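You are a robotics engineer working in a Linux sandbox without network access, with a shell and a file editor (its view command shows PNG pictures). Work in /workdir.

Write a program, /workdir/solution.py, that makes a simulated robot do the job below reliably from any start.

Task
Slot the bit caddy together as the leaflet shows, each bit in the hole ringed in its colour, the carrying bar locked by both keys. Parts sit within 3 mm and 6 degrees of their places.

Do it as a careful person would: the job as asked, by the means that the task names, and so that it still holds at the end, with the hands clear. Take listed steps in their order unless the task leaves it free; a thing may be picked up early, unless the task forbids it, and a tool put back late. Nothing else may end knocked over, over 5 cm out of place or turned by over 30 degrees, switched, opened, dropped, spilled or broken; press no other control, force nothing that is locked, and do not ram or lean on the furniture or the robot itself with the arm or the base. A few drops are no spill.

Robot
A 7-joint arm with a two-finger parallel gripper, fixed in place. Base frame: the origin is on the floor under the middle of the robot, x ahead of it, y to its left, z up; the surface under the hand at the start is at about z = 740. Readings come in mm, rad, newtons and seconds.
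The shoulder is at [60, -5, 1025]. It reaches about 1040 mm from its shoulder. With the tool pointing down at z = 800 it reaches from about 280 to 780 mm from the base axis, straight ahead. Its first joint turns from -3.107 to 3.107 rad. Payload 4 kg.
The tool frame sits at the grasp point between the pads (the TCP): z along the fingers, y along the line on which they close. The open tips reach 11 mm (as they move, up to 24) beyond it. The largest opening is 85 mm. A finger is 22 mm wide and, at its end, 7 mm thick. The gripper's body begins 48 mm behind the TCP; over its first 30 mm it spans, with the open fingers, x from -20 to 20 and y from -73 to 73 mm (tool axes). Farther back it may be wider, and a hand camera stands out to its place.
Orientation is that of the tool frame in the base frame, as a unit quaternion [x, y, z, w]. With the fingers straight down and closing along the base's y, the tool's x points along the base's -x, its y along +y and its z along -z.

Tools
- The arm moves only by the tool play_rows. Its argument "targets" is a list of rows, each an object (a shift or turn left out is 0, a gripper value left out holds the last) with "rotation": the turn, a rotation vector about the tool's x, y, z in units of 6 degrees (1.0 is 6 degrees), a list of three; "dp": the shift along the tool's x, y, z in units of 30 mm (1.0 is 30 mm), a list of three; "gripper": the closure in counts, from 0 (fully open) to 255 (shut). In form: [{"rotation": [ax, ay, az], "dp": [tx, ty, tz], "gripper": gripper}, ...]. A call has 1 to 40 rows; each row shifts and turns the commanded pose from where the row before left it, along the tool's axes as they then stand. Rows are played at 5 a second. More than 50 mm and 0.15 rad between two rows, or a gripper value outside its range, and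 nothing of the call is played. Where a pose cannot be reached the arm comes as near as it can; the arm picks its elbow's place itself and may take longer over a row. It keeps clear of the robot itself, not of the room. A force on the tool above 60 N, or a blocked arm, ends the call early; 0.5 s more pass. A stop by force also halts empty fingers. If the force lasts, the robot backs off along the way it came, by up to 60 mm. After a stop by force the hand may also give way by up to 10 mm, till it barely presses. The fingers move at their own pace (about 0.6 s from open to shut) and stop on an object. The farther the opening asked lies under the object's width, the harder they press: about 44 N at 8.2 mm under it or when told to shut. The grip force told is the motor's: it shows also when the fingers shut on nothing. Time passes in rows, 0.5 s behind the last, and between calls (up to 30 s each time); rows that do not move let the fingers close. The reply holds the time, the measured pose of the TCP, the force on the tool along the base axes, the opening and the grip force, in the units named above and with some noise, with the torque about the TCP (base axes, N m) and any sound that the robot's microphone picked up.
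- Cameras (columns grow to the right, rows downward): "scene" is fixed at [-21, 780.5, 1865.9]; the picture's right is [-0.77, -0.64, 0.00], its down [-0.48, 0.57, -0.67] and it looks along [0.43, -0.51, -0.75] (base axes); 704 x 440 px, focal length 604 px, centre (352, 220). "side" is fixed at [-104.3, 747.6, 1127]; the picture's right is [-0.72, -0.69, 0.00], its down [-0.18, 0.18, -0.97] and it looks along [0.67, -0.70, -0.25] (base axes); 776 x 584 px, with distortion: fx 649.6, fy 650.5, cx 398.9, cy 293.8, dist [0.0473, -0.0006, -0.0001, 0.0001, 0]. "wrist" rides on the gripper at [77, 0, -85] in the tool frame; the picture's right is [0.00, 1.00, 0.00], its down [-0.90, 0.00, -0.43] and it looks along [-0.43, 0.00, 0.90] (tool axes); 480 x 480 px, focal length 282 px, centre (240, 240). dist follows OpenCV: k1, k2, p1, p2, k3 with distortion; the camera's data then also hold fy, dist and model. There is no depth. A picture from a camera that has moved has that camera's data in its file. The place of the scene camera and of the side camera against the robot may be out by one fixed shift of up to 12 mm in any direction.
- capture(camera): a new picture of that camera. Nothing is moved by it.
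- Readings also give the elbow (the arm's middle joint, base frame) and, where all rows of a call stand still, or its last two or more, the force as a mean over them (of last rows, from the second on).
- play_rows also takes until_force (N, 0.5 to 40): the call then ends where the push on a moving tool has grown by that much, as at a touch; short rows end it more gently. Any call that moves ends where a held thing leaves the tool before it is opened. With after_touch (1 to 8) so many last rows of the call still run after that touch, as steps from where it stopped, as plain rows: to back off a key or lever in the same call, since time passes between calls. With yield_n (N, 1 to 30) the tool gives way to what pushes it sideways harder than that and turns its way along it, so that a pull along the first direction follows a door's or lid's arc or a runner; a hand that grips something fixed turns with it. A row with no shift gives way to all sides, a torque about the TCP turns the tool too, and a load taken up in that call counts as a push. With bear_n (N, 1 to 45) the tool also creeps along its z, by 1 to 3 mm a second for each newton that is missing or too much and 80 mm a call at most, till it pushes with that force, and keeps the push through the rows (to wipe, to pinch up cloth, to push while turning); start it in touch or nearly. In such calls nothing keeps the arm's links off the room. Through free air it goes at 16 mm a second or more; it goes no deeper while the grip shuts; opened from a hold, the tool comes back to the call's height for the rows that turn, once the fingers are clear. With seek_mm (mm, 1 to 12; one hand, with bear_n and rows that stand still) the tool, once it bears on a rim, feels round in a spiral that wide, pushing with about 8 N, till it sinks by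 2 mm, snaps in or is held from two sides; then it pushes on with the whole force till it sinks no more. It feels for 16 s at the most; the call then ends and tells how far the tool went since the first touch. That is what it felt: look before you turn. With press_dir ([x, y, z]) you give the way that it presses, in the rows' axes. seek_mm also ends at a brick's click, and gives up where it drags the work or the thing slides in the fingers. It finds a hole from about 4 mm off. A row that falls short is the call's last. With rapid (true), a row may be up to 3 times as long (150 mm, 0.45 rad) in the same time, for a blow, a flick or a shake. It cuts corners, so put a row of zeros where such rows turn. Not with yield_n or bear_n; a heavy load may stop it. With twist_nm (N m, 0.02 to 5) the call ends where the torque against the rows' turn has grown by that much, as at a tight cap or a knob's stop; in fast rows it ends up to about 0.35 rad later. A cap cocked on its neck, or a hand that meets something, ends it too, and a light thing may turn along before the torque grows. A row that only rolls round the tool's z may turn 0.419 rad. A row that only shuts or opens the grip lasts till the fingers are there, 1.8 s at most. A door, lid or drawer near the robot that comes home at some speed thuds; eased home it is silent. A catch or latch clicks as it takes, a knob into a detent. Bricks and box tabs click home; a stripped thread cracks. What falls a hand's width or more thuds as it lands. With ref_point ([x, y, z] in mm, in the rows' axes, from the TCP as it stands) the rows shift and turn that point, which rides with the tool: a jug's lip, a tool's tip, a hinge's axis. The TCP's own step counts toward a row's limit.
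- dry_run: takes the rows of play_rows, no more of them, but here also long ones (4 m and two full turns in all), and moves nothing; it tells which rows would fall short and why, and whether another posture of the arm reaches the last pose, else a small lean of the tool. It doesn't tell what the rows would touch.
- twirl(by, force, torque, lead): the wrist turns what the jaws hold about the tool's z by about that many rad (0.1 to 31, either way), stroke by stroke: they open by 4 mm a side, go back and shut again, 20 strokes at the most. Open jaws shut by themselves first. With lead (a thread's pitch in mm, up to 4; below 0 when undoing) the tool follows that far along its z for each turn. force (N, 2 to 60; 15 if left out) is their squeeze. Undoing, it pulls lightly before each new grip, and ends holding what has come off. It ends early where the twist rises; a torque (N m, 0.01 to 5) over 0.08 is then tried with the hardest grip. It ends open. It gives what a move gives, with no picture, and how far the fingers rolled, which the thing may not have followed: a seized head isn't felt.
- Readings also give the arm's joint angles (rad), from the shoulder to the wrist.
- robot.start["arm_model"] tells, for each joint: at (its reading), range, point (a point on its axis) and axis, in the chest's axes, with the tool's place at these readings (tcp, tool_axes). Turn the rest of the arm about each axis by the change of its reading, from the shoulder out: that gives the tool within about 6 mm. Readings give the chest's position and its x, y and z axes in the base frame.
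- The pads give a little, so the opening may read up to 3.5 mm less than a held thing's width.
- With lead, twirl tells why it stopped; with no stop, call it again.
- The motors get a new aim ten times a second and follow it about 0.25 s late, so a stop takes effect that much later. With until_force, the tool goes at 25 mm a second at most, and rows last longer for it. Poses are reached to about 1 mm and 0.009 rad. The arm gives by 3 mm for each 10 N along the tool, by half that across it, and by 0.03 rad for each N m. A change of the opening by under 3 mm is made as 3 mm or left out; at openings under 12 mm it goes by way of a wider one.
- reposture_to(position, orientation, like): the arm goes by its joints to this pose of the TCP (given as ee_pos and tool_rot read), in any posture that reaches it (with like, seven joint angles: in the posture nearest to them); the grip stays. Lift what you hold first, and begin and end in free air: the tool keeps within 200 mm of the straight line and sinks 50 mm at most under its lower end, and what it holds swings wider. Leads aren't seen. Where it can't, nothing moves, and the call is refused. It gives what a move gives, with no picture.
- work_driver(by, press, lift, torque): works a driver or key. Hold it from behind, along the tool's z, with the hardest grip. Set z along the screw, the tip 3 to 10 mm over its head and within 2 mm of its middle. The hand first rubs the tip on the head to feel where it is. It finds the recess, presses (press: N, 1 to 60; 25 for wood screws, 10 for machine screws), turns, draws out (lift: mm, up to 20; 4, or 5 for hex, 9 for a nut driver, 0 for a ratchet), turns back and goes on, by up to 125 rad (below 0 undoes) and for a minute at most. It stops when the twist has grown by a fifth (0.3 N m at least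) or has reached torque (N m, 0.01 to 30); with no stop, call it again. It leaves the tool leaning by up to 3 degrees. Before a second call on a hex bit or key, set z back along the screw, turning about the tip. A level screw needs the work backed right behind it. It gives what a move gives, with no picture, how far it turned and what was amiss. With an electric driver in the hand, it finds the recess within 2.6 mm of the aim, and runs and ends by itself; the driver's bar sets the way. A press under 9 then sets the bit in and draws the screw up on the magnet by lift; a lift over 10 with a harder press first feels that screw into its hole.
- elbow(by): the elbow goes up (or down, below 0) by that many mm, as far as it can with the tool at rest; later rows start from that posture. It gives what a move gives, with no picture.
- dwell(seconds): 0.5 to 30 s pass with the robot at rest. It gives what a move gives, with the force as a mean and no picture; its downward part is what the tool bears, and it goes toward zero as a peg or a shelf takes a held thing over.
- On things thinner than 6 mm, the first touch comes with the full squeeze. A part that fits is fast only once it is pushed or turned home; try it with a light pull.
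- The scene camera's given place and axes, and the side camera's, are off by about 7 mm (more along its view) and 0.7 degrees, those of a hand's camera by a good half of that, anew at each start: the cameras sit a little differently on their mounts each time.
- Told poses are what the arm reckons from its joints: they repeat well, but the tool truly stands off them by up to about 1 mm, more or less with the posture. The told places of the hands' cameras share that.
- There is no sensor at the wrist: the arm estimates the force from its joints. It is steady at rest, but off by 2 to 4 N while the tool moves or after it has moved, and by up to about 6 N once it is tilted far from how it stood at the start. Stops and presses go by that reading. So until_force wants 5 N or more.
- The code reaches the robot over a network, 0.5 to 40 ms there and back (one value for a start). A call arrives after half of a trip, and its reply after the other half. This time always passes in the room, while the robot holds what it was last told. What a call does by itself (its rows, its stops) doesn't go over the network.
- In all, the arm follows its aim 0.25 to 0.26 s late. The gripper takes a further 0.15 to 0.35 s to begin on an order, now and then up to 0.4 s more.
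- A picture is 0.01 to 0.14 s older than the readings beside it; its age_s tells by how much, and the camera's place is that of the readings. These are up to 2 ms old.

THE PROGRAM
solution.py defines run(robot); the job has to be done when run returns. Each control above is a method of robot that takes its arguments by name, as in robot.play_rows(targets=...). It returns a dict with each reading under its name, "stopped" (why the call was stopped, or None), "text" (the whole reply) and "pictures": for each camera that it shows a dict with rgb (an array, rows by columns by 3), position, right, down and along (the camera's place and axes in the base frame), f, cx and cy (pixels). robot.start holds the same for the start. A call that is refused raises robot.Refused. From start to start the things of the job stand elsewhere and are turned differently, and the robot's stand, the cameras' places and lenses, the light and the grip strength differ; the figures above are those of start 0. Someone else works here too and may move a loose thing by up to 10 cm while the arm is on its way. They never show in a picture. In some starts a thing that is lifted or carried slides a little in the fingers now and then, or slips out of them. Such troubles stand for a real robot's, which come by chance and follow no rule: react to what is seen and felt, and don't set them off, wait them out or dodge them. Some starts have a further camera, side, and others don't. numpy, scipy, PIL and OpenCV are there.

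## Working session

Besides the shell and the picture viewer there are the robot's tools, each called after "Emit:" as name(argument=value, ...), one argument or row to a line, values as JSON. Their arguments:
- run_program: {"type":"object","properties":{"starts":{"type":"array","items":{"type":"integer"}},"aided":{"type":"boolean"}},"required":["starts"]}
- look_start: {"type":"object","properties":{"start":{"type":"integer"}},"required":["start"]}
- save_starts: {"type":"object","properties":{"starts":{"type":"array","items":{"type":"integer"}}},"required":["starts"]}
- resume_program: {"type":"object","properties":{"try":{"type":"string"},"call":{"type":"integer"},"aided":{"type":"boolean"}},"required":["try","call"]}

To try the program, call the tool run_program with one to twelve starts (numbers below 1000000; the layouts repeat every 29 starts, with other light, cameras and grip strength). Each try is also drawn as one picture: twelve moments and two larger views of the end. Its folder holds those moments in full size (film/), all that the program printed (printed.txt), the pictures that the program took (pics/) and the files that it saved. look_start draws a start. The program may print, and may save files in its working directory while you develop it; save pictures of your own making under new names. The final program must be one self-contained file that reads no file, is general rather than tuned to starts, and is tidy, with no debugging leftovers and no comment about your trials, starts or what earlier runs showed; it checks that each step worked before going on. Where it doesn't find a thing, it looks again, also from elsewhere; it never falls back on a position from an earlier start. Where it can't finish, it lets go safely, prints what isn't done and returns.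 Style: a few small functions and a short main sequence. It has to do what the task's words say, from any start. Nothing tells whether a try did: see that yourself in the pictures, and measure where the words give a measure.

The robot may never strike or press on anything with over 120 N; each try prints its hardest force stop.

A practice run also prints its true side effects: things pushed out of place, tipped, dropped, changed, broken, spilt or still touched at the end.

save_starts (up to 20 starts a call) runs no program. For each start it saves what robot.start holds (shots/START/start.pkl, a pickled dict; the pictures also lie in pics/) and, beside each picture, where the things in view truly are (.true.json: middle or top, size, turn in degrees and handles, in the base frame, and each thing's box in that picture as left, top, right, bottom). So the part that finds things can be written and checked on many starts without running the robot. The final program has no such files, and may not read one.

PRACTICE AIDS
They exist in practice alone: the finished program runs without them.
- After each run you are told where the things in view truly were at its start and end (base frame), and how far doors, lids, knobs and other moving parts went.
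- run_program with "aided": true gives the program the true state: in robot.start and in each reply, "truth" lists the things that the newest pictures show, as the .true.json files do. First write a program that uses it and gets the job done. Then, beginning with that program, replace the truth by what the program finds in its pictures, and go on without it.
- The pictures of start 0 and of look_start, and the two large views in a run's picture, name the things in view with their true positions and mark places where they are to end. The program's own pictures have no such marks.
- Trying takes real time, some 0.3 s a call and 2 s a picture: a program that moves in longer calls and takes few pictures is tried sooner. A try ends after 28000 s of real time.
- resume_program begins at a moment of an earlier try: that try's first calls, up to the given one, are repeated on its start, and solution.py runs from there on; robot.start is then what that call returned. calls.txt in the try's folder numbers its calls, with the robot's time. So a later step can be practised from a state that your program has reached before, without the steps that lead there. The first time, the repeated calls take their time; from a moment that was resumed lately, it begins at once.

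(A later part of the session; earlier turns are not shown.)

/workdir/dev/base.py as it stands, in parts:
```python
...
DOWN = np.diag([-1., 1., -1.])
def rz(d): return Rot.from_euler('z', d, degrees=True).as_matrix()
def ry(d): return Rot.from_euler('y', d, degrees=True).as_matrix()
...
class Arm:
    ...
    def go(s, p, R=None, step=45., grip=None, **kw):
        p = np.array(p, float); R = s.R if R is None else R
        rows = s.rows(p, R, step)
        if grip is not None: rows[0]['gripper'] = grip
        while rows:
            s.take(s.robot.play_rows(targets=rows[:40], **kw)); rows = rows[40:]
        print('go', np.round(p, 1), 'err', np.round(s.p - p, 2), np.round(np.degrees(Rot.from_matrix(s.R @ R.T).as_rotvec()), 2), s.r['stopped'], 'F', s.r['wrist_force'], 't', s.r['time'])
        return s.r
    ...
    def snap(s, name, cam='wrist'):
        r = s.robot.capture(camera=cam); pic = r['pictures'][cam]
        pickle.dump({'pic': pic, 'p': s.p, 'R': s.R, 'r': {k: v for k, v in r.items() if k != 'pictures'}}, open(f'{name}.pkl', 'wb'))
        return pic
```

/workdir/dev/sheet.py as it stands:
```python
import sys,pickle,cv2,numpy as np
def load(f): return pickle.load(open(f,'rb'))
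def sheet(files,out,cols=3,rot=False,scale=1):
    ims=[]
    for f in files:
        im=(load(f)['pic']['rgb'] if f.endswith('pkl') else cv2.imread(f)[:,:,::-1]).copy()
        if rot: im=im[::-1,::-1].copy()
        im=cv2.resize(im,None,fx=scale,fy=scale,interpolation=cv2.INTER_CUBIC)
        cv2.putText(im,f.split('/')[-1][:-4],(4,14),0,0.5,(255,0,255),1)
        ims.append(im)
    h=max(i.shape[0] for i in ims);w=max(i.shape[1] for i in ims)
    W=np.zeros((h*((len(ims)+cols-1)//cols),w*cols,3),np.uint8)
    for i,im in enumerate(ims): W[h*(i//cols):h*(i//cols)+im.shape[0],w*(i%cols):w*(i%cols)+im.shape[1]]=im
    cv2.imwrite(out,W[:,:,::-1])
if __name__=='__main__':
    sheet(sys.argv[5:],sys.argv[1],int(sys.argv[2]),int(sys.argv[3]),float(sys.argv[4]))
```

View /workdir/pics/a.png

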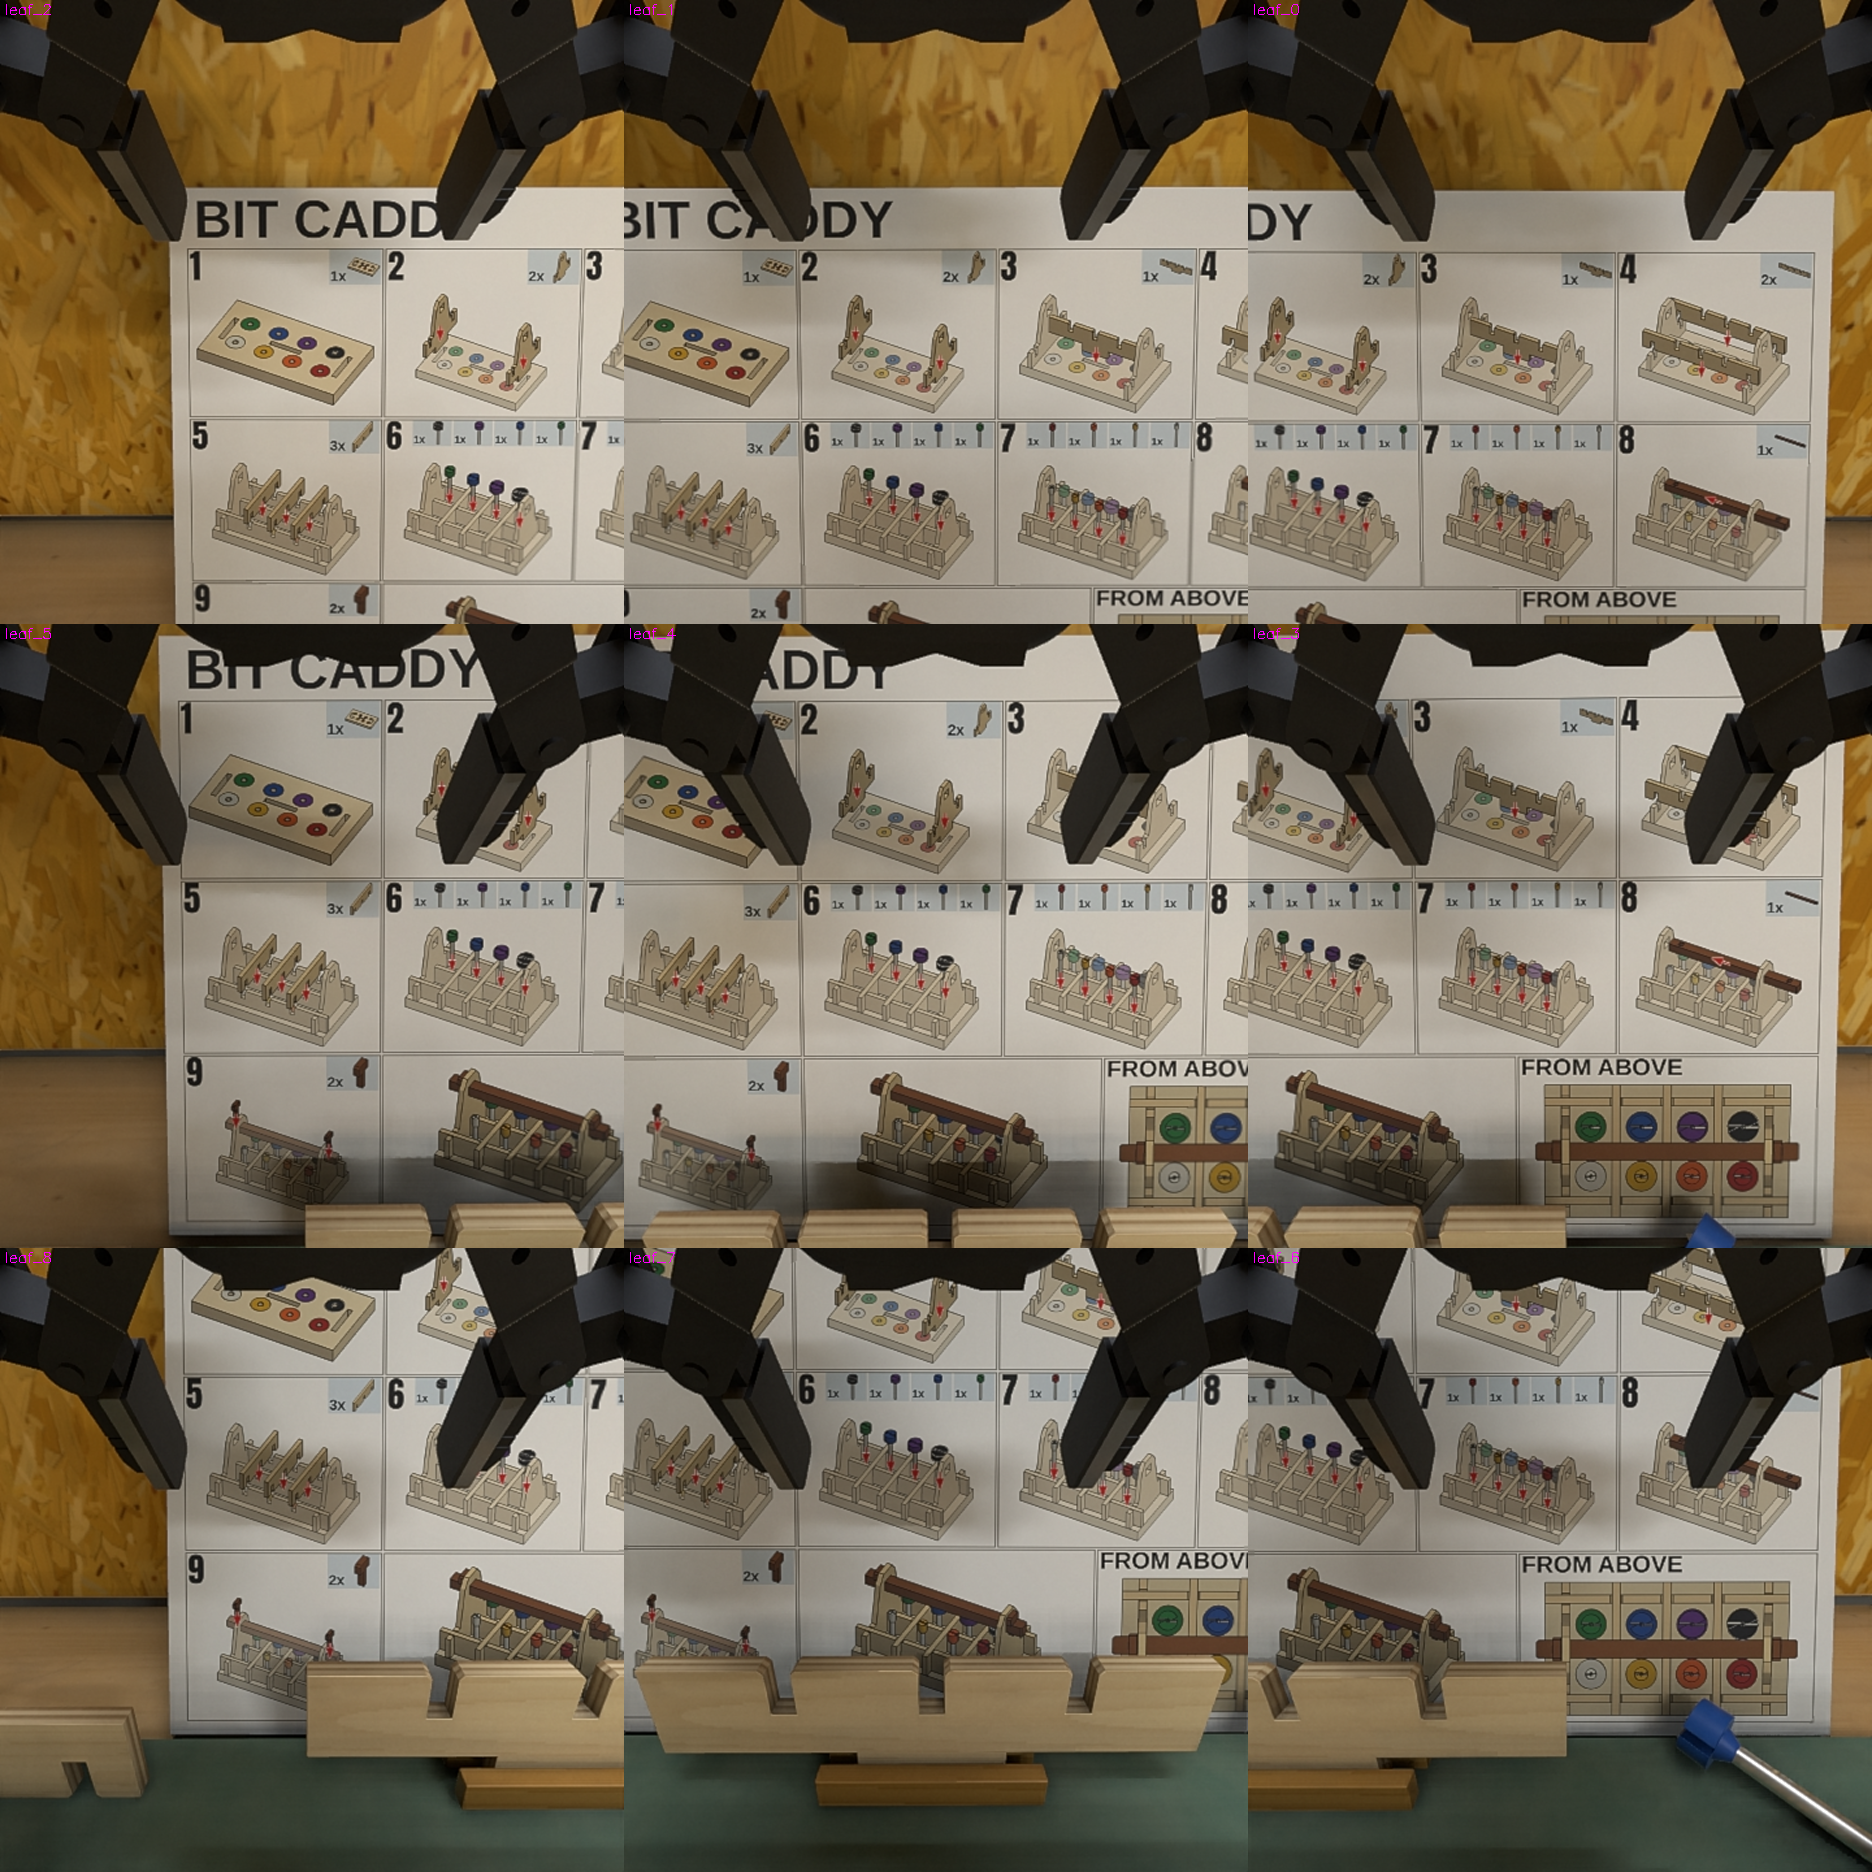

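```bash
cd /workdir
cat dev/base.py > solution.py; cat >> solution.py <<'E'
CAMP = np.array([77, 0, -85.]); CAMZ = np.array([-.431, 0, .902])
def view(a, name, tgt, dist, yaw, pitch, up=0.2):
    """pitch: tool lean (deg) away from camera side; target shown a little above the picture centre"""
    R = rz(yaw) @ ry(-pitch) @ DOWN
    d = CAMZ + up * np.array([.902, 0, .431]); d /= np.linalg.norm(d)
    p = np.array(tgt, float) - R @ (CAMP + d * dist)
    if abs(Rot.from_matrix(a.R.T @ R).magnitude()) > 0.3 or np.linalg.norm(p - a.p) > 120:
        a.go([a.p[0], a.p[1], max(a.p[2], 980)]); a.go([p[0], p[1], max(p[2], 980)], R)
    a.go(p, R); a.snap(name)
def run(robot):
    a = Arm(robot)
    a.go([500, -100, 1050], DOWN)
    view(a, 'plate0', (560, 35, 775), 260, 0, -14)
    view(a, 'plate1', (560, 100, 775), 170, 0, -14)
    view(a, 'plate2', (560, -30, 775), 170, 0, -14)
    view(a, 'plate3', (520, 35, 775), 220, 0, 35)
    view(a, 'bar0', (430, 35, 770), 260, 0, -14)
    view(a, 'bar1', (430, 140, 770), 150, 0, -14)
    view(a, 'bar2', (430, -80, 770), 150, 0, -14)
    view(a, 'key0', (440, -250, 770), 150, 0, -14)
    view(a, 'key1', (440, -250, 770), 170, 0, 25)
    view(a, 'block0', (580, -275, 790), 260, 0, -14)
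    view(a, 'block1', (560, -275, 790), 220, 0, 35)
    view(a, 'blue0', (670, -160, 760), 230, 0, -14)
    view(a, 'green0', (552, -408, 760), 230, 0, -14)
    view(a, 'rail0', (620, 345, 790), 290, 0, -14)
    view(a, 'rail1', (620, 300, 790), 230, 0, 0)
    view(a, 'trail0', (683, 35, 790), 230, 0, 25)
    view(a, 'div0', (495, 244, 780), 200, 90, 30)
    view(a, 'gab0', (495, 405, 840), 230, 90, 35)
    view(a, 'gab1', (495, 405, 880), 150, 90, 35)
    view(a, 'key2', (440, -250, 770), 170, 90, 25)
    view(a, 'bar3', (430, -100, 770), 170, 90, 25)
E
```

```text
(no output)
```

Emit:
run_program(
  starts=[0],
)

```text
start 0: the program ran to its end; ended at 95 s after 81 calls; force stops 0; side effects: none; picture: runs/005_start0/film.png
truly, at the start (base frame, mm): gable end middle [495.0, 460.0, 826.0], turned 0.0 degrees; long side rail middle [620.0, 345.0, 772.0], turned -90.0 degrees; gable end middle [495.0, 405.0, 826.0], turned 0.0 degrees; long side rail middle [680.0, 345.0, 772.0], turned -90.0 degrees; tenoned rail middle [683.0, 35.0, 782.0], turned -90.0 degrees; cross divider middle [495.0, 350.0, 772.0], turned 0.0 degrees; cross divider middle [495.0, 297.0, 772.0], turned 0.0 degrees; cross divider middle [495.0, 244.0, 772.0], turned 0.0 degrees; white boring bit middle [615.0, -244.0, 795.0], turned -90.0 degrees; yellow boring bit middle [545.0, -306.0, 795.0], turned -90.0 degrees; orange boring bit middle [615.0, -368.0, 795.0], turned -90.0 degrees; red boring bit middle [545.0, -182.0, 795.0], turned -90.0 degrees; green boring bit middle [552.0, -408.0, 760.0], turned -100.0 degrees; blue boring bit middle [670.0, -160.0, 761.0], turned 137.0 degrees; purple boring bit middle [545.0, -244.0, 795.0], turned -90.0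 degrees; black boring bit middle [615.0, -306.0, 795.0], turned -90.0 degrees
truly, at the end (base frame, mm): gable end middle [495.0, 460.0, 826.0], turned 0.0 degrees; long side rail middle [620.0, 345.0, 772.0], turned -90.0 degrees; gable end middle [495.0, 405.0, 826.0], turned 0.0 degrees; long side rail middle [680.0, 345.0, 772.0], turned -90.0 degrees; tenoned rail middle [683.0, 35.0, 782.0], turned -90.0 degrees; cross divider middle [495.0, 350.0, 772.0], turned 0.0 degrees; cross divider middle [495.0, 297.0, 772.0], turned 0.0 degrees; cross divider middle [495.0, 244.0, 772.0], turned 0.0 degrees; white boring bit middle [615.0, -244.0, 795.0], turned -90.0 degrees; yellow boring bit middle [545.0, -306.0, 795.0], turned -90.0 degrees; orange boring bit middle [615.0, -368.0, 795.0], turned -90.0 degrees; red boring bit middle [545.0, -182.0, 795.0], turned -90.0 degrees; green boring bit middle [552.0, -408.0, 760.0], turned -100.0 degrees; blue boring bit middle [670.0, -160.0, 761.0], turned 137.0 degrees; purple boring bit middle [545.0, -244.0, 795.0], turned -90.0 degrees; black boring bit middle [615.0, -306.0, 795.0], turned -90.0 degrees
55.3
go [ 692.4 -173.9  980. ] err [-2.2  0.4 -0.5] [-0.11 -0.34  0.01] None F [0.0, -0.4, 0.2] t 56.2
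go [ 605.2 -408.   980. ] err [ 81.17 225.3   -0.5 ] [-0.21 -7.35  0.14] None F [-0.1, -0.2, 0.7] t 57.3
go [ 605.2 -408.   888.9] err [31.67 94.3  37.  ] [-0.34 -3.45  0.04] None F [-2.1, -0.8, -1.3] t 61.0
go [ 636.9 -313.7  980. ] err [  0.9  -1.1 -28.7] [-0.8  -1.72  0.08] None F [-0.3, 0.5, -1.5] t 62.6
go [673. 345. 980.] err [ -13.39 -229.1   -10.8 ] [-0.24 -1.83 -0.09] None F [0.7, -0.7, -0.3] t 66.4
go [673.  345.  978.9] err [ -14.79 -219.7    -9.19] [-0.17 -2.41  0.48] None F [1.2, -0.1, 0.1] t 67.3
go [658.2 125.3 980. ] err [-1.4 -1.2 -1.5] [-0.01 -0.   -0.11] None F [0.1, -0.1, -0.8] t 68.2
go [640.5 300.  980. ] err [  11.84 -130.9    -1.1 ] [-0.34  8.6   0.34] None F [0.5, -1.6, -0.7] t 69.1
go [640.5 300.  927.9] err [  4.14 -66.9   25.16] [0.11 4.01 0.23] None F [1.0, 0.1, 0.8] t 70.4
go [644.6 233.1 980. ] err [ -1.1  -1.3 -17.6] [ 0.24 -0.34  0.34] None F [-0.2, 0.9, -0.4] t 71.1
go [643.2  35.  980. ] err [ 0.35  1.7  -0.2 ] [-0.2   0.29 -0.16] None F [0.9, -0.5, -1.0] t 73.5
go [643.2  35.  923.7] err [ 0.45 -0.4   0.33] [ 0.15 -0.18  0.39] None F [-0.2, -0.7, -0.9] t 74.6
go [643.7  34.6 980. ] err [0.  0.  0.3] [ 0.02  0.   -0.11] None F [1.3, -1.6, -1.0] t 75.7
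go [495.  213.7 980. ] err [ 0.7  -0.38 -0.3 ] [-0.    0.08 -0.31] None F [-0.3, -1.3, -1.9] t 79.4
go [495.  213.7 888.2] err [ 0.    0.02 -0.3 ] [-0.    0.11  0.2 ] None F [-0.6, -0.8, -2.0] t 80.5
go [495.  213.7 980. ] err [-0.6 -0.3  0.5] [-0.08 -0.23 -0.06] None F [-0.4, -0.8, -2.2] t 81.7
go [495.  342.6 980. ] err [-0.7   0.56 -1.1 ] [-0.36  0.18  0.23] None F [-1.3, -3.2, 0.1] t 82.8
go [495.  342.6 964.7] err [0.4  0.36 0.47] [ 0.49 -0.   -0.26] None F [0.2, -1.7, -0.5] t 83.6
go [495.  403.2 952.5] err [0.2  0.17 0.11] [ 0.08 -0.    0.  ] None F [-0.3, -1.0, -0.2] t 84.6
go [495.2 403.4 980. ] err [-0.3  0.2 -0.3] [-0.1  -0.05 -0.1 ] None F [-1.6, -1.0, -0.2] t 85.3
go [ 440.  -251.8  980. ] err [ 2.5  -0.39  1.1 ] [-0.09  0.22  0.13] None F [1.4, 0.1, -3.0] t 89.6
go [ 440.  -251.8  857.2] err [-0.1  -0.59  0.31] [-0.01  0.14  0.11] None F [0.0, -0.9, -0.9] t 91.5
go [ 439.9 -252.4  980. ] err [-0.7  0.5 -0.2] [-0.24 -0.24 -0.05] None F [-0.1, -0.9, -1.9] t 92.6
go [ 430.  -101.8  980. ] err [-0.6  -0.39  2.  ] [-0.01 -0.14 -0.11] None F [-0.3, -0.7, -2.3] t 94.1
go [ 430.  -101.8  857.2] err [ 0.1   0.21 -1.29] [0.4  0.24 0.05] None F [-1.3, -0.5, -0.7] t 95.2
```

```bash
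cd /workdir; grep -n "err" runs/005_start0/printed.txt | awk -F'err' '{print $0}' | sed -n 1,36p | cut -c1-130; python3 - <<'E'
import pickle
for n in ['blue0','green0','rail0','rail1']:
    d=pickle.load(open(f'/workdir/runs/005_start0/{n}.pkl','rb')); print(n,d['r']['joint angles'],d['r']['elbow'], d['r']['text'][-200:])
E
python3 dev/sheet.py pics/a.png 4 1 1 runs/005_start0/{plate0,plate1,plate2,plate3,bar0,bar1,bar2,bar3,key0,key1,key2,block0,block1,blue0,trail0,div0,gab0,gab1,rail0,rail1}.pkl
```

```text
1:go [ 500. -100. 1050.] err [-0.1  0.1  0.1] [-0.11 -0.11  0.  ] None F [0.7, -1.3, -0.7] t 1.3
2:go [ 499.9  -99.9 1050.1] err [ 0.   0.  -0.1] [ 0.    0.11 -0.  ] None F [0.7, -1.3, -0.7] t 2.0
3:go [613.1  35.  980. ] err [-0.01  0.    0.4 ] [-0.26  0.14 -0.2 ] None F [2.2, -0.6, -1.1] t 3.5
4:go [613.1  35.  933.9] err [-0.11  1.    0.41] [0.37 0.25 0.19] None F [0.8, -1.6, 0.0] t 4.5
5:go [613.5 100.  843.9] err [ 0.33 -0.7  -0.7 ] [-0.1  -0.11  0.13] None F [0.1, -0.5, 0.6] t 5.6
6:go [613.8  99.3 980. ] err [-0.5 -0.2  0.7] [ 0.11 -0.23 -0.01] None F [0.6, -0.5, -1.9] t 7.0
7:go [613.5 -30.  980. ] err [ 0.33 -0.2   0.2 ] [ 0.34 -0.22 -0.04] None F [1.5, -0.8, 1.5] t 8.1
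8:go [613.5 -30.  843.9] err [-0.87 -0.8  -0.3 ] [-0.21  0.25  0.14] None F [0.3, -0.9, -1.1] t 9.4
9:go [612.6 -30.8 980. ] err [0.2 0.3 0.6] [-0.13 -0.24 -0.1 ] None F [-0.4, 0.5, -1.1] t 10.8
10:go [465.2  35.  980. ] err [-0.12  1.   -0.1 ] [-0.01  0.09 -0.36] None F [1.0, -0.6, -0.4] t 13.6
11:go [465.2  35.  893.2] err [-0.42  0.   -0.2 ] [-0.14  0.2   0.07] None F [0.5, -1.2, -0.8] t 16.9
12:go [464.8  35.  980. ] err [ 0.4 -0.3 -0.1] [ 0.11 -0.11  0.03] None F [1.2, -1.1, -0.6] t 20.4
13:go [483.1  35.  980. ] err [-0.31 -0.4   0.3 ] [-0.01 -0.11 -0.11] None F [0.1, -0.5, -1.5] t 22.5
14:go [483.1  35.  928.9] err [ 0.39  0.4  -0.49] [0.16 0.14 0.33] None F [0.9, -0.6, -0.9] t 23.4
15:go [483.5  35.4 980. ] err [-0.2 -0.2  0.8] [ 0.   -0.24 -0.  ] None F [0.7, -1.3, -1.4] t 24.4
16:go [483.5 140.  980. ] err [ 0.05  0.2  -0.7 ] [-0.31  0.36  0.27] None F [1.2, -1.2, -0.2] t 25.7
17:go [483.5 140.  818.9] err [ 0.15  0.2  -0.8 ] [ 0.19  0.14 -0.37] None F [1.6, -0.6, 0.4] t 27.1
18:go [483.7 140.2 980. ] err [-0.8 -0.2  1.4] [ 0.11 -0.36 -0.01] None F [1.5, -0.6, -0.6] t 28.6
19:go [483.5 -80.  980. ] err [ 0.05  0.1  -0.8 ] [-0.14  0.01 -0.21] None F [-1.1, -1.0, -0.2] t 30.3
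20:go [483.5 -80.  818.9] err [-0.65  0.3  -0.4 ] [0.04 0.36 0.34] None F [0.0, 0.1, -0.6] t 31.6
21:go [482.9 -79.7 980. ] err [-0.4  0.4  1.1] [-0.11 -0.23  0.01] None F [0.7, -0.7, -1.3] t 33.0
22:go [ 493.5 -250.   980. ] err [-0.55 -2.   -1.5 ] [ 0.31  0.14 -0.27] None F [-0.3, -0.8, -0.7] t 34.3
23:go [ 493.5 -250.   818.9] err [ 0.25  0.3  -0.1 ] [-0.09 -0.11  0.24] None F [0.3, -1.7, 0.0] t 35.6
24:go [ 493.8 -249.7  980. ] err [0.  0.4 1.1] [-0.11 -0.23  0.01] None F [0.3, -0.8, -0.5] t 37.1
25:go [ 438.2 -250.   980. ] err [-0.39  0.5  -0.5 ] [ 0.19  0.4  -0.31] None F [0.8, -1.1, -0.1] t 38.6
26:go [ 438.2 -250.   857.2] err [ 0.61 -0.8   0.41] [-0.2   0.07 -0.16] None F [1.2, -0.4, 0.2] t 39.8
27:go [ 438.8 -250.8  980. ] err [-0.1  0.4  0. ] [ 0.06 -0.14  0.25] None F [0.5, -0.6, -1.1] t 40.9
28:go [ 633.1 -275.   980. ] err [-8.61  0.8   0.7 ] [-0.23 -1.94  0.03] None F [0.4, -0.2, -0.6] t 43.6
29:go [ 633.1 -275.   948.9] err [-6.41  1.   20.21] [ 0.23 -1.6  -0.03] None F [1.1, -0.7, -0.5] t 44.3
30:go [ 626.7 -274.   980. ] err [-0.7 -0.2 -8.3] [0. 0. 0.] None F [0.8, -0.9, -0.3] t 45.1
31:go [ 505.2 -275.   980. ] err [0.08 0.5  1.2 ] [-0.18  0.2   0.18] None F [-0.5, 1.2, -0.3] t 47.7
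32:go [ 505.2 -275.   908.2] err [ 0.18 -0.2  -0.3 ] [-0.18  0.2  -0.18] None F [1.8, 0.4, -1.0] t 48.8
33:go [ 505.4 -275.2  980. ] err [-0.6  0.1  0.1] [0. 0. 0.] None F [1.2, 0.9, 0.1] t 49.8
34:go [ 723.2 -160.   980. ] err [-32.53 -15.8   -0.3 ] [ 0.01 -7.93  0.11] None F [0.2, 1.2, -0.7] t 53.6
35:go [ 723.2 -160.   888.9] err [-30.83 -13.9   80.1 ] [-0.21 -7.23  0.14] None F [-0.3, 0.8, 0.6] t 55.3
36:go [ 692.4 -173.9  980. ] err [-2.2  0.4 -0.5] [-0.11 -0.34  0.01] None F [0.0, -0.4, 0.2] t 56.2Traceback (most recent call last):
  File "<stdin>", line 3, in <module>
KeyError: 'joint angles'
```

View /workdir/pics/a.png

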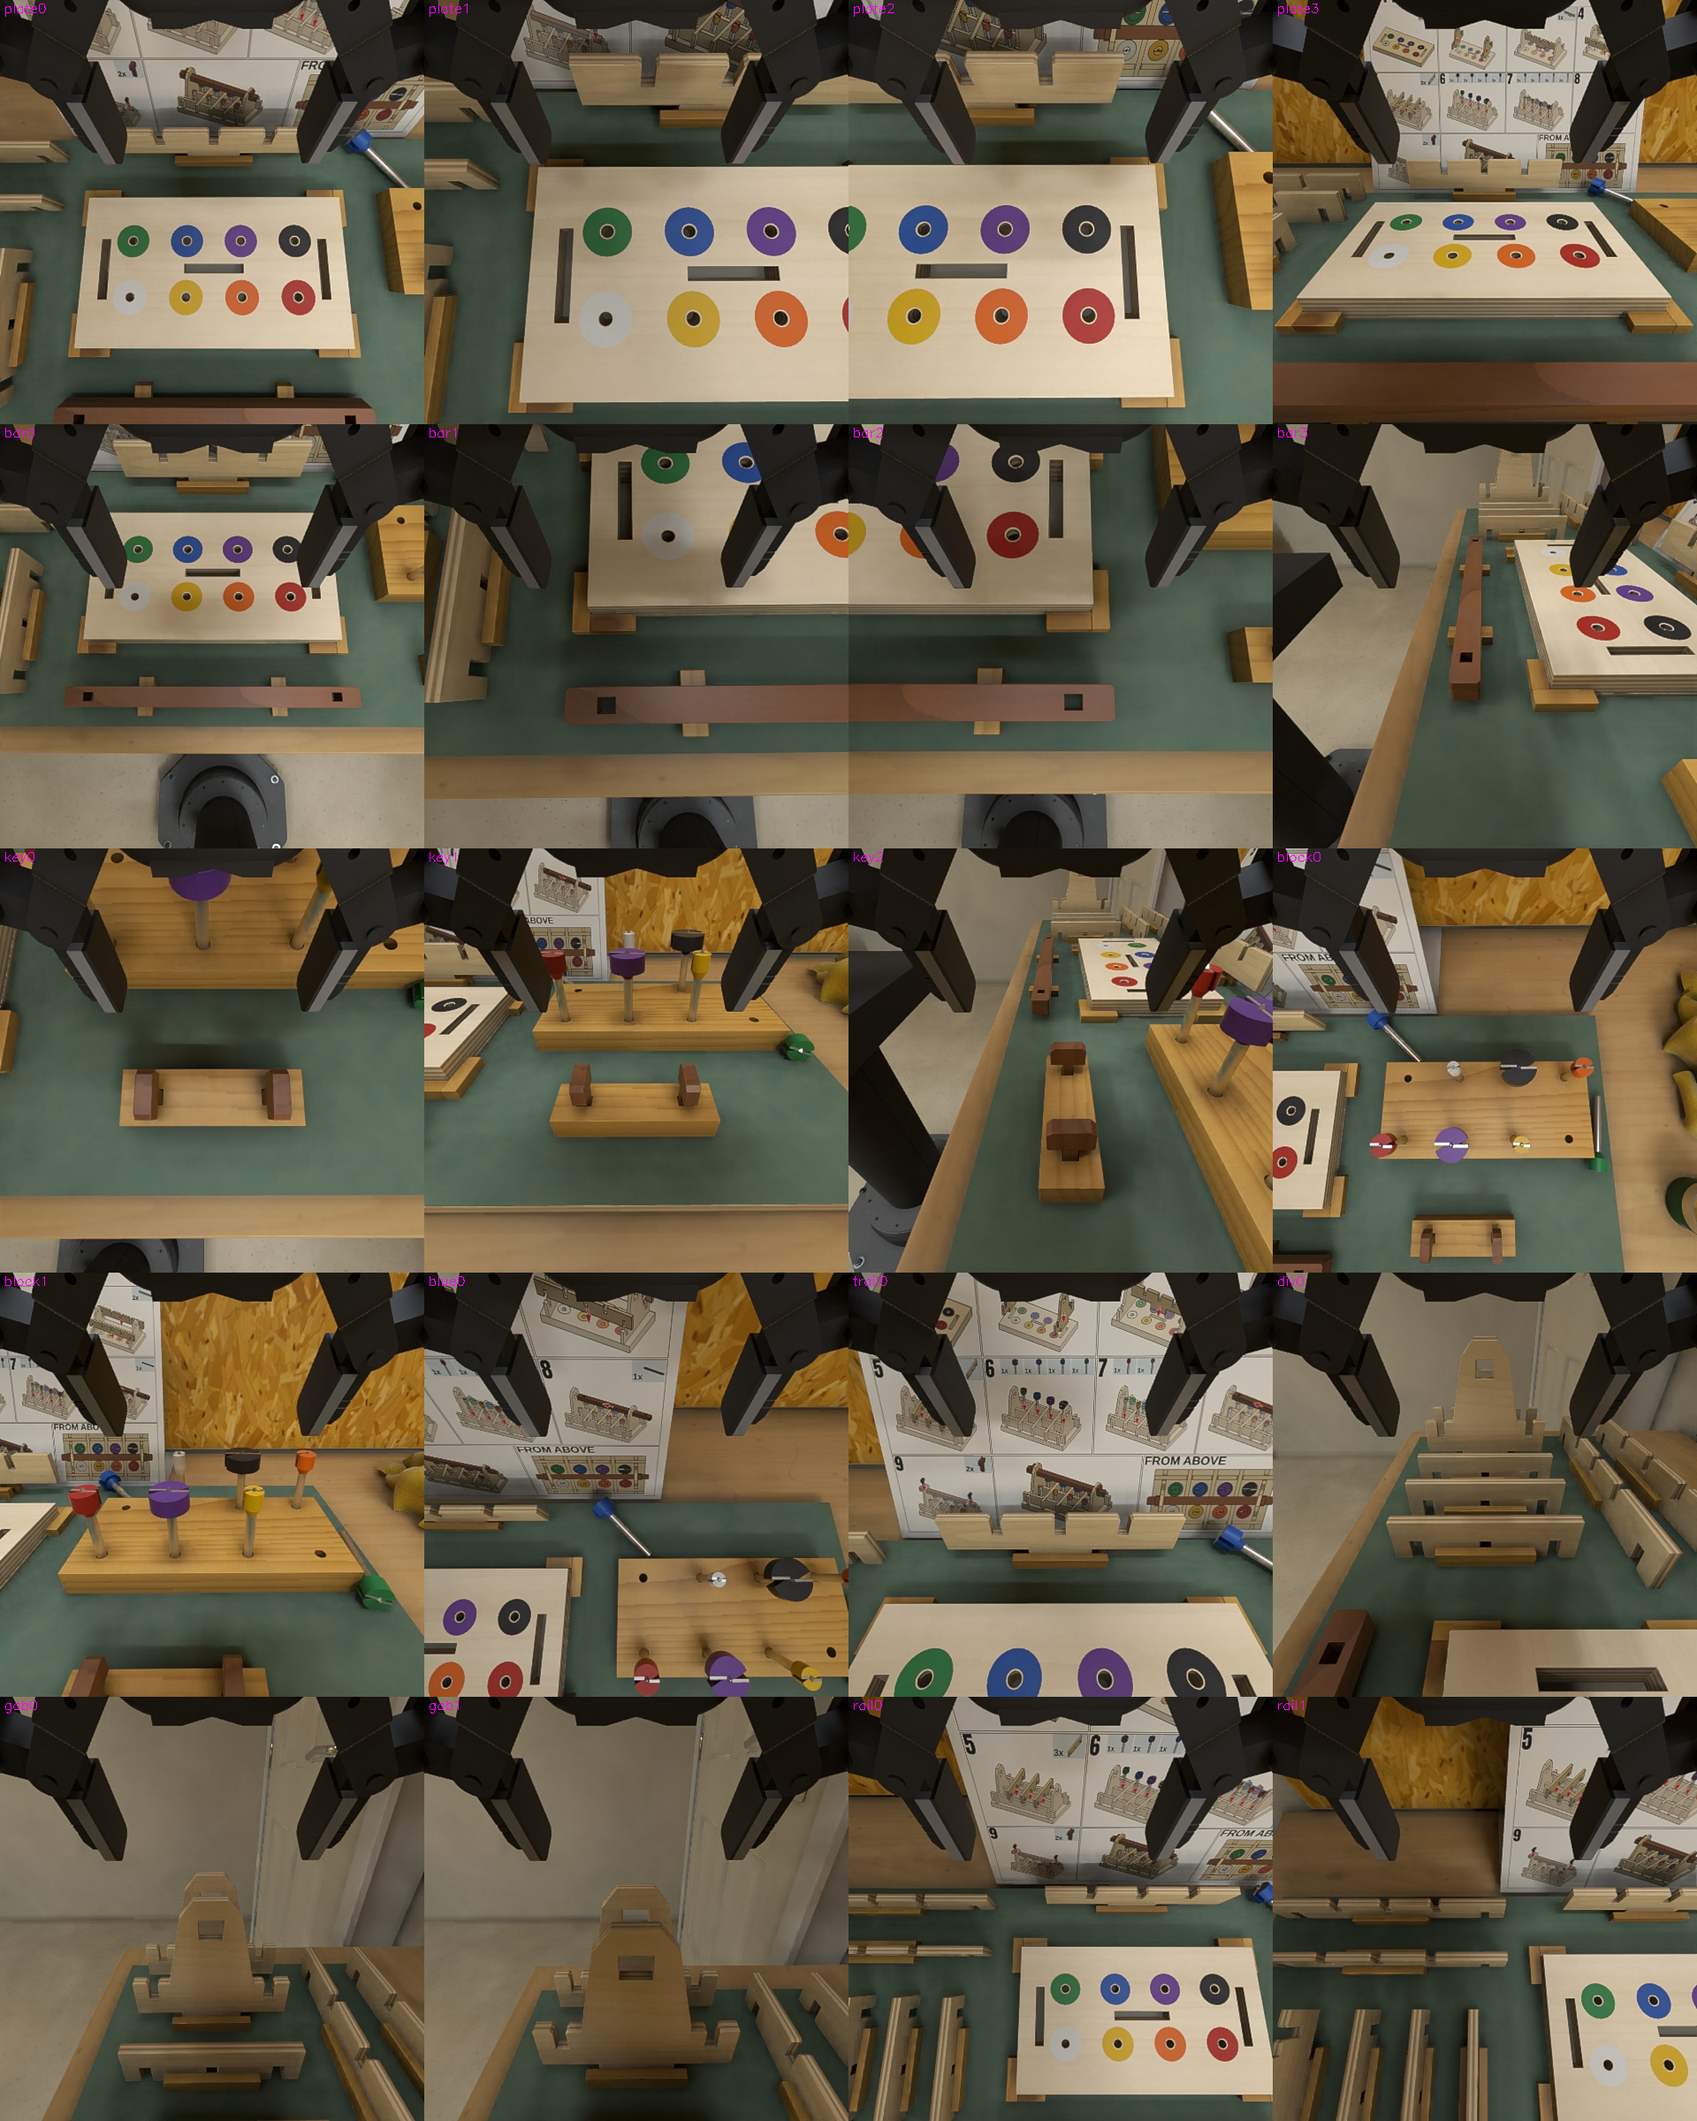

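```bash
cd /workdir; cat > dev/ba0.py <<'E'
import pickle,glob,numpy as np,cv2
from scipy.optimize import least_squares
from scipy.ndimage import map_coordinates
from scipy.spatial.transform import Rotation as Rot
def load(f):
    d=pickle.load(open(f,'rb')); p=d['pic']
    Rc=np.array([p['right'],p['down'],p['along']]).T
    u,_,vt=np.linalg.svd(Rc)
    return dict(name=f.split('/')[-1][:-4],rgb=p['rgb'],C=np.array(p['position'],float),Rc=u@vt,f=p['f'],p=d['p'],R=d['R'])
def proj(v,he,P):
    R=v['Rc']@Rot.from_rotvec(he[3:6]).as_matrix(); C=v['C']+v['Rc']@he[:3]
    q=(P-C)@R
    f=v['f']*(1+he[6])
    n=q[...,:2]/q[...,2:]
    n=n*(1+he[7]*(n**2).sum(-1,keepdims=True))
    return n*f+239.5
if __name__=='__main__':
    V=[load(f) for f in glob.glob('runs/005_start0/*.pkl')+['runs/004_start0/top0.pkl','runs/004_start0/plate.pkl']]
    v=[v for v in V if v['name']=='plate0'][0]
    print(v['R'].T@(v['C']-v['p']), v['R'].T@v['Rc'])
    cv2.imwrite('pics/a.png',cv2.resize(v['rgb'][::-1,::-1,::-1],None,fx=2,fy=2))
    pix=np.array([[135,245],[190,245],[245,245],[299,245],[132,302],[189,302],[246,302],[303,302]])*1920/1725
    pix=479-pix
    def back(v,uv,z):
        d=np.c_[(uv-239.5)/v['f'],np.ones(len(uv))]@v['Rc'].T
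        return v['C']+d*((z-v['C'][2])/d[:,2:])
    P=back(v,pix,772); print(P)
    he=np.zeros(8); rad=17.
    ang=np.linspace(0,2*np.pi,48,endpoint=False); U=np.c_[np.cos(ang),np.sin(ang),0*ang]
    names=['plate0','plate1','plate2','plate3','bar0','rail0','rail1','trail0','blue0','bar3','top0','plate','bar1','bar2']
    V=[v for v in V if v['name'] in names]
    for it,W in enumerate([9,6,4,3,2,2]):
        obs=[]
        for vi,v in enumerate(V):
            im=v['rgb'].astype(float)
            for k in range(8):
                if k==4: continue
                a=proj(v,he,P[k]+rad*U); t=np.roll(a,-1,0)-np.roll(a,1,0); n=np.c_[t[:,1],-t[:,0]]; n/=np.linalg.norm(n,axis=1)[:,None]
                if a.min()<8 or a.max()>470 or a[:,1].max()>400: continue
                s=np.arange(-W,W+.01,.25); S=a[:,None]+s[None,:,None]*n[:,None]
                pr=np.stack([map_coordinates(im[...,c],[S[...,1],S[...,0]],order=1) for c in range(3)],-1)
                g=np.linalg.norm(pr[:,4:]-pr[:,:-4],axis=-1); j=g.argmax(1)
                w=np.clip(g-0.5*g.max(1,keepdims=True),0,None)*(abs(np.arange(g.shape[1])-j[:,None])<6)
                off=(w*s[2:-2]).sum(1)/(w.sum(1)+1e-9)
                if (pr.mean((1,2)).min()<45): continue
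                obs.append((vi,k,a+off[:,None]*n,n))
        def res(x,per=False):
            he=x[:8];P=np.c_[x[10:].reshape(8,2),np.full(8,x[8])]
            r=[((proj(V[vi],he,P[k]+x[9]*U)-m)*n).sum(1) for vi,k,m,n in obs]
            return r if per else np.concatenate(r+[he[:3]*.05,(P[4,:2]-(P[5,:2]*2-P[6,:2]))])
        x=least_squares(res,np.r_[he,P[0,2],rad,P[:,:2].ravel()],loss='soft_l1',f_scale=.3,x_scale='jac').x
        he=x[:8];P=np.c_[x[10:].reshape(8,2),np.full(8,x[8])];rad=x[9]
        print(len(obs),np.median(abs(res(x))),he.round(4),rad)
    print(P.round(2))
    r=res(x,True)
    for vi,v in enumerate(V): print(v['name'],[round(float(np.median(abs(q))),2) for q,o in zip(r,obs) if o[0]==vi])
    np.save('dev/he0.npy',he)
E
python3 dev/ba0.py
```

```text
[ 76.28241978   0.2261339  -85.45332817] [[ 9.50091978e-04 -9.02185962e-01 -4.31346250e-01]
 [ 9.99999447e-01  1.05192859e-03  2.44872309e-06]
 [ 4.51536247e-04 -4.31346013e-01  9.02186462e-01]]
[[581.00104988 120.42492323 772.        ]
 [581.21574643  63.25616776 772.        ]
 [581.42986375   6.24164773 772.        ]
 [581.63952677 -49.58679292 772.        ]
 [524.48979125 119.66678279 772.        ]
 [524.77872212  62.91144996 772.        ]
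 [525.0668791    6.30813409 772.        ]
 [525.3542653  -50.14377474 772.        ]]
61 0.30367845467606513 [ 8.1270e-01  1.2124e+00 -5.5849e+00 -5.2000e-03 -1.7000e-03  4.4000e-03
  5.3000e-03  4.3000e-03] 16.719452677845076
60 0.24029942058758924 [ 5.0140e-01 -2.2341e+00 -4.0344e+00 -4.7000e-03 -1.8000e-03  4.6000e-03
  2.2000e-03  3.7000e-03] 16.76131954055793
60 0.21906094481183658 [ 1.4210e-01 -2.8767e+00 -3.7313e+00 -4.7000e-03 -1.8000e-03  4.7000e-03
  1.3000e-03  3.7000e-03] 16.75872707906447
59 0.22026022283586458 [ 1.6160e-01 -2.8495e+00 -3.7258e+00 -4.7000e-03 -1.8000e-03  4.7000e-03
  1.3000e-03  3.7000e-03] 16.75996689310609
59 0.21994167477584464 [ 1.6330e-01 -2.8504e+00 -3.7242e+00 -4.7000e-03 -1.8000e-03  4.7000e-03
  1.3000e-03  3.7000e-03] 16.759971892697365
59 0.21999737888730586 [ 1.6340e-01 -2.8504e+00 -3.7241e+00 -4.7000e-03 -1.8000e-03  4.7000e-03
  1.3000e-03  3.7000e-03] 16.75997181879818
[[579.12 119.22 777.77]
 [579.08  63.13 777.77]
 [579.09   7.1  777.77]
 [578.99 -48.88 777.77]
 [523.   119.14 777.77]
 [523.08  63.15 777.77]
 [523.16   7.16 777.77]
 [523.12 -48.78 777.77]]
bar3 [0.19, 0.11]
plate2 [0.29, 0.29, 0.25, 0.39, 0.4, 0.33]
trail0 []
bar0 [0.15, 0.16, 0.13, 0.12, 0.14]
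plate0 [0.17, 0.18, 0.18, 0.25, 0.17, 0.11, 0.21]
bar2 [0.1]
rail1 [0.67, 0.58, 0.43]
plate1 [0.17, 0.18, 0.18, 0.17, 0.17]
bar1 []
blue0 [0.42, 0.27]
plate3 [0.12, 0.18, 0.25, 0.18, 0.25, 0.28, 0.24]
rail0 [0.4, 0.33, 0.29, 0.24, 0.28, 0.26, 0.24]
top0 [0.12, 0.13, 0.07, 0.12, 0.09, 0.09, 0.12]
plate [0.94, 0.92, 0.78, 0.83, 1.0, 0.92, 0.87]
```

```bash
cd /workdir; cat > dev/ortho.py <<'E'
import sys; sys.path.insert(0,'dev')
from ba0 import *
he=np.load('dev/he0.npy')
def ortho(f,o,u,w,ur,wr,s=4,grid=10):
    v=load(f); o,u,w=map(lambda a:np.array(a,float),(o,u,w))
    a=np.arange(ur[0],ur[1],1/s); b=np.arange(wr[1],wr[0],-1/s)
    P=o+a[None,:,None]*u+b[:,None,None]*w
    uv=proj(v,he,P).astype(np.float32)
    im=cv2.remap(v['rgb'],uv[...,0],uv[...,1],cv2.INTER_CUBIC)[:,:,::-1].astype(float)
    im=np.clip(255*(im/np.percentile(im,99.5))**0.9,0,255).astype(np.uint8).copy()
    for x in range(int(np.ceil(ur[0]/grid))*grid,int(ur[1]),grid):
        X=int(round((x-ur[0])*s)); cv2.putText(im,str(x),(X-8,10),0,.33,(255,255,0),1)
        for y in range(int(np.ceil(wr[0]/grid))*grid,int(wr[1]),grid):
            Y=int(round((wr[1]-y)*s)); cv2.circle(im,(X,Y),1,(255,0,255),-1)
            cv2.putText(im,str(y),(0,Y+3),0,.33,(255,255,0),1)
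    return im
def stack(ims,out):
    w=max(i.shape[1] for i in ims)
    cv2.imwrite(out,np.vstack([np.pad(i,((0,4),(0,w-i.shape[1]),(0,0))) for i in ims]))
if __name__=='__main__':
    D='runs/005_start0/'
    stack([ortho(D+'plate1.pkl',(551,35,777.8),(0,-1,0),(1,0,0),(-150,60),(-95,95),5),
      np.hstack([ortho(D+'gab0.pkl',(495,400.5,752),(1,0,0),(0,0,1),(-85,85),(-10,160),4),ortho(D+'gab1.pkl',(495,400.5,752),(1,0,0),(0,0,1),(-85,85),(-10,160),4)]),
      ortho(D+'div0.pkl',(495,239.5,752),(1,0,0),(0,0,1),(-85,85),(-10,50),6),
      ortho('runs/004_start0/leaf_7.pkl',(678.5,35,752),(0,-1,0),(0,0,1),(-115,115),(-10,70),6)],'pics/a.png')
E
python3 dev/ortho.py
```

```text
(no output)
```

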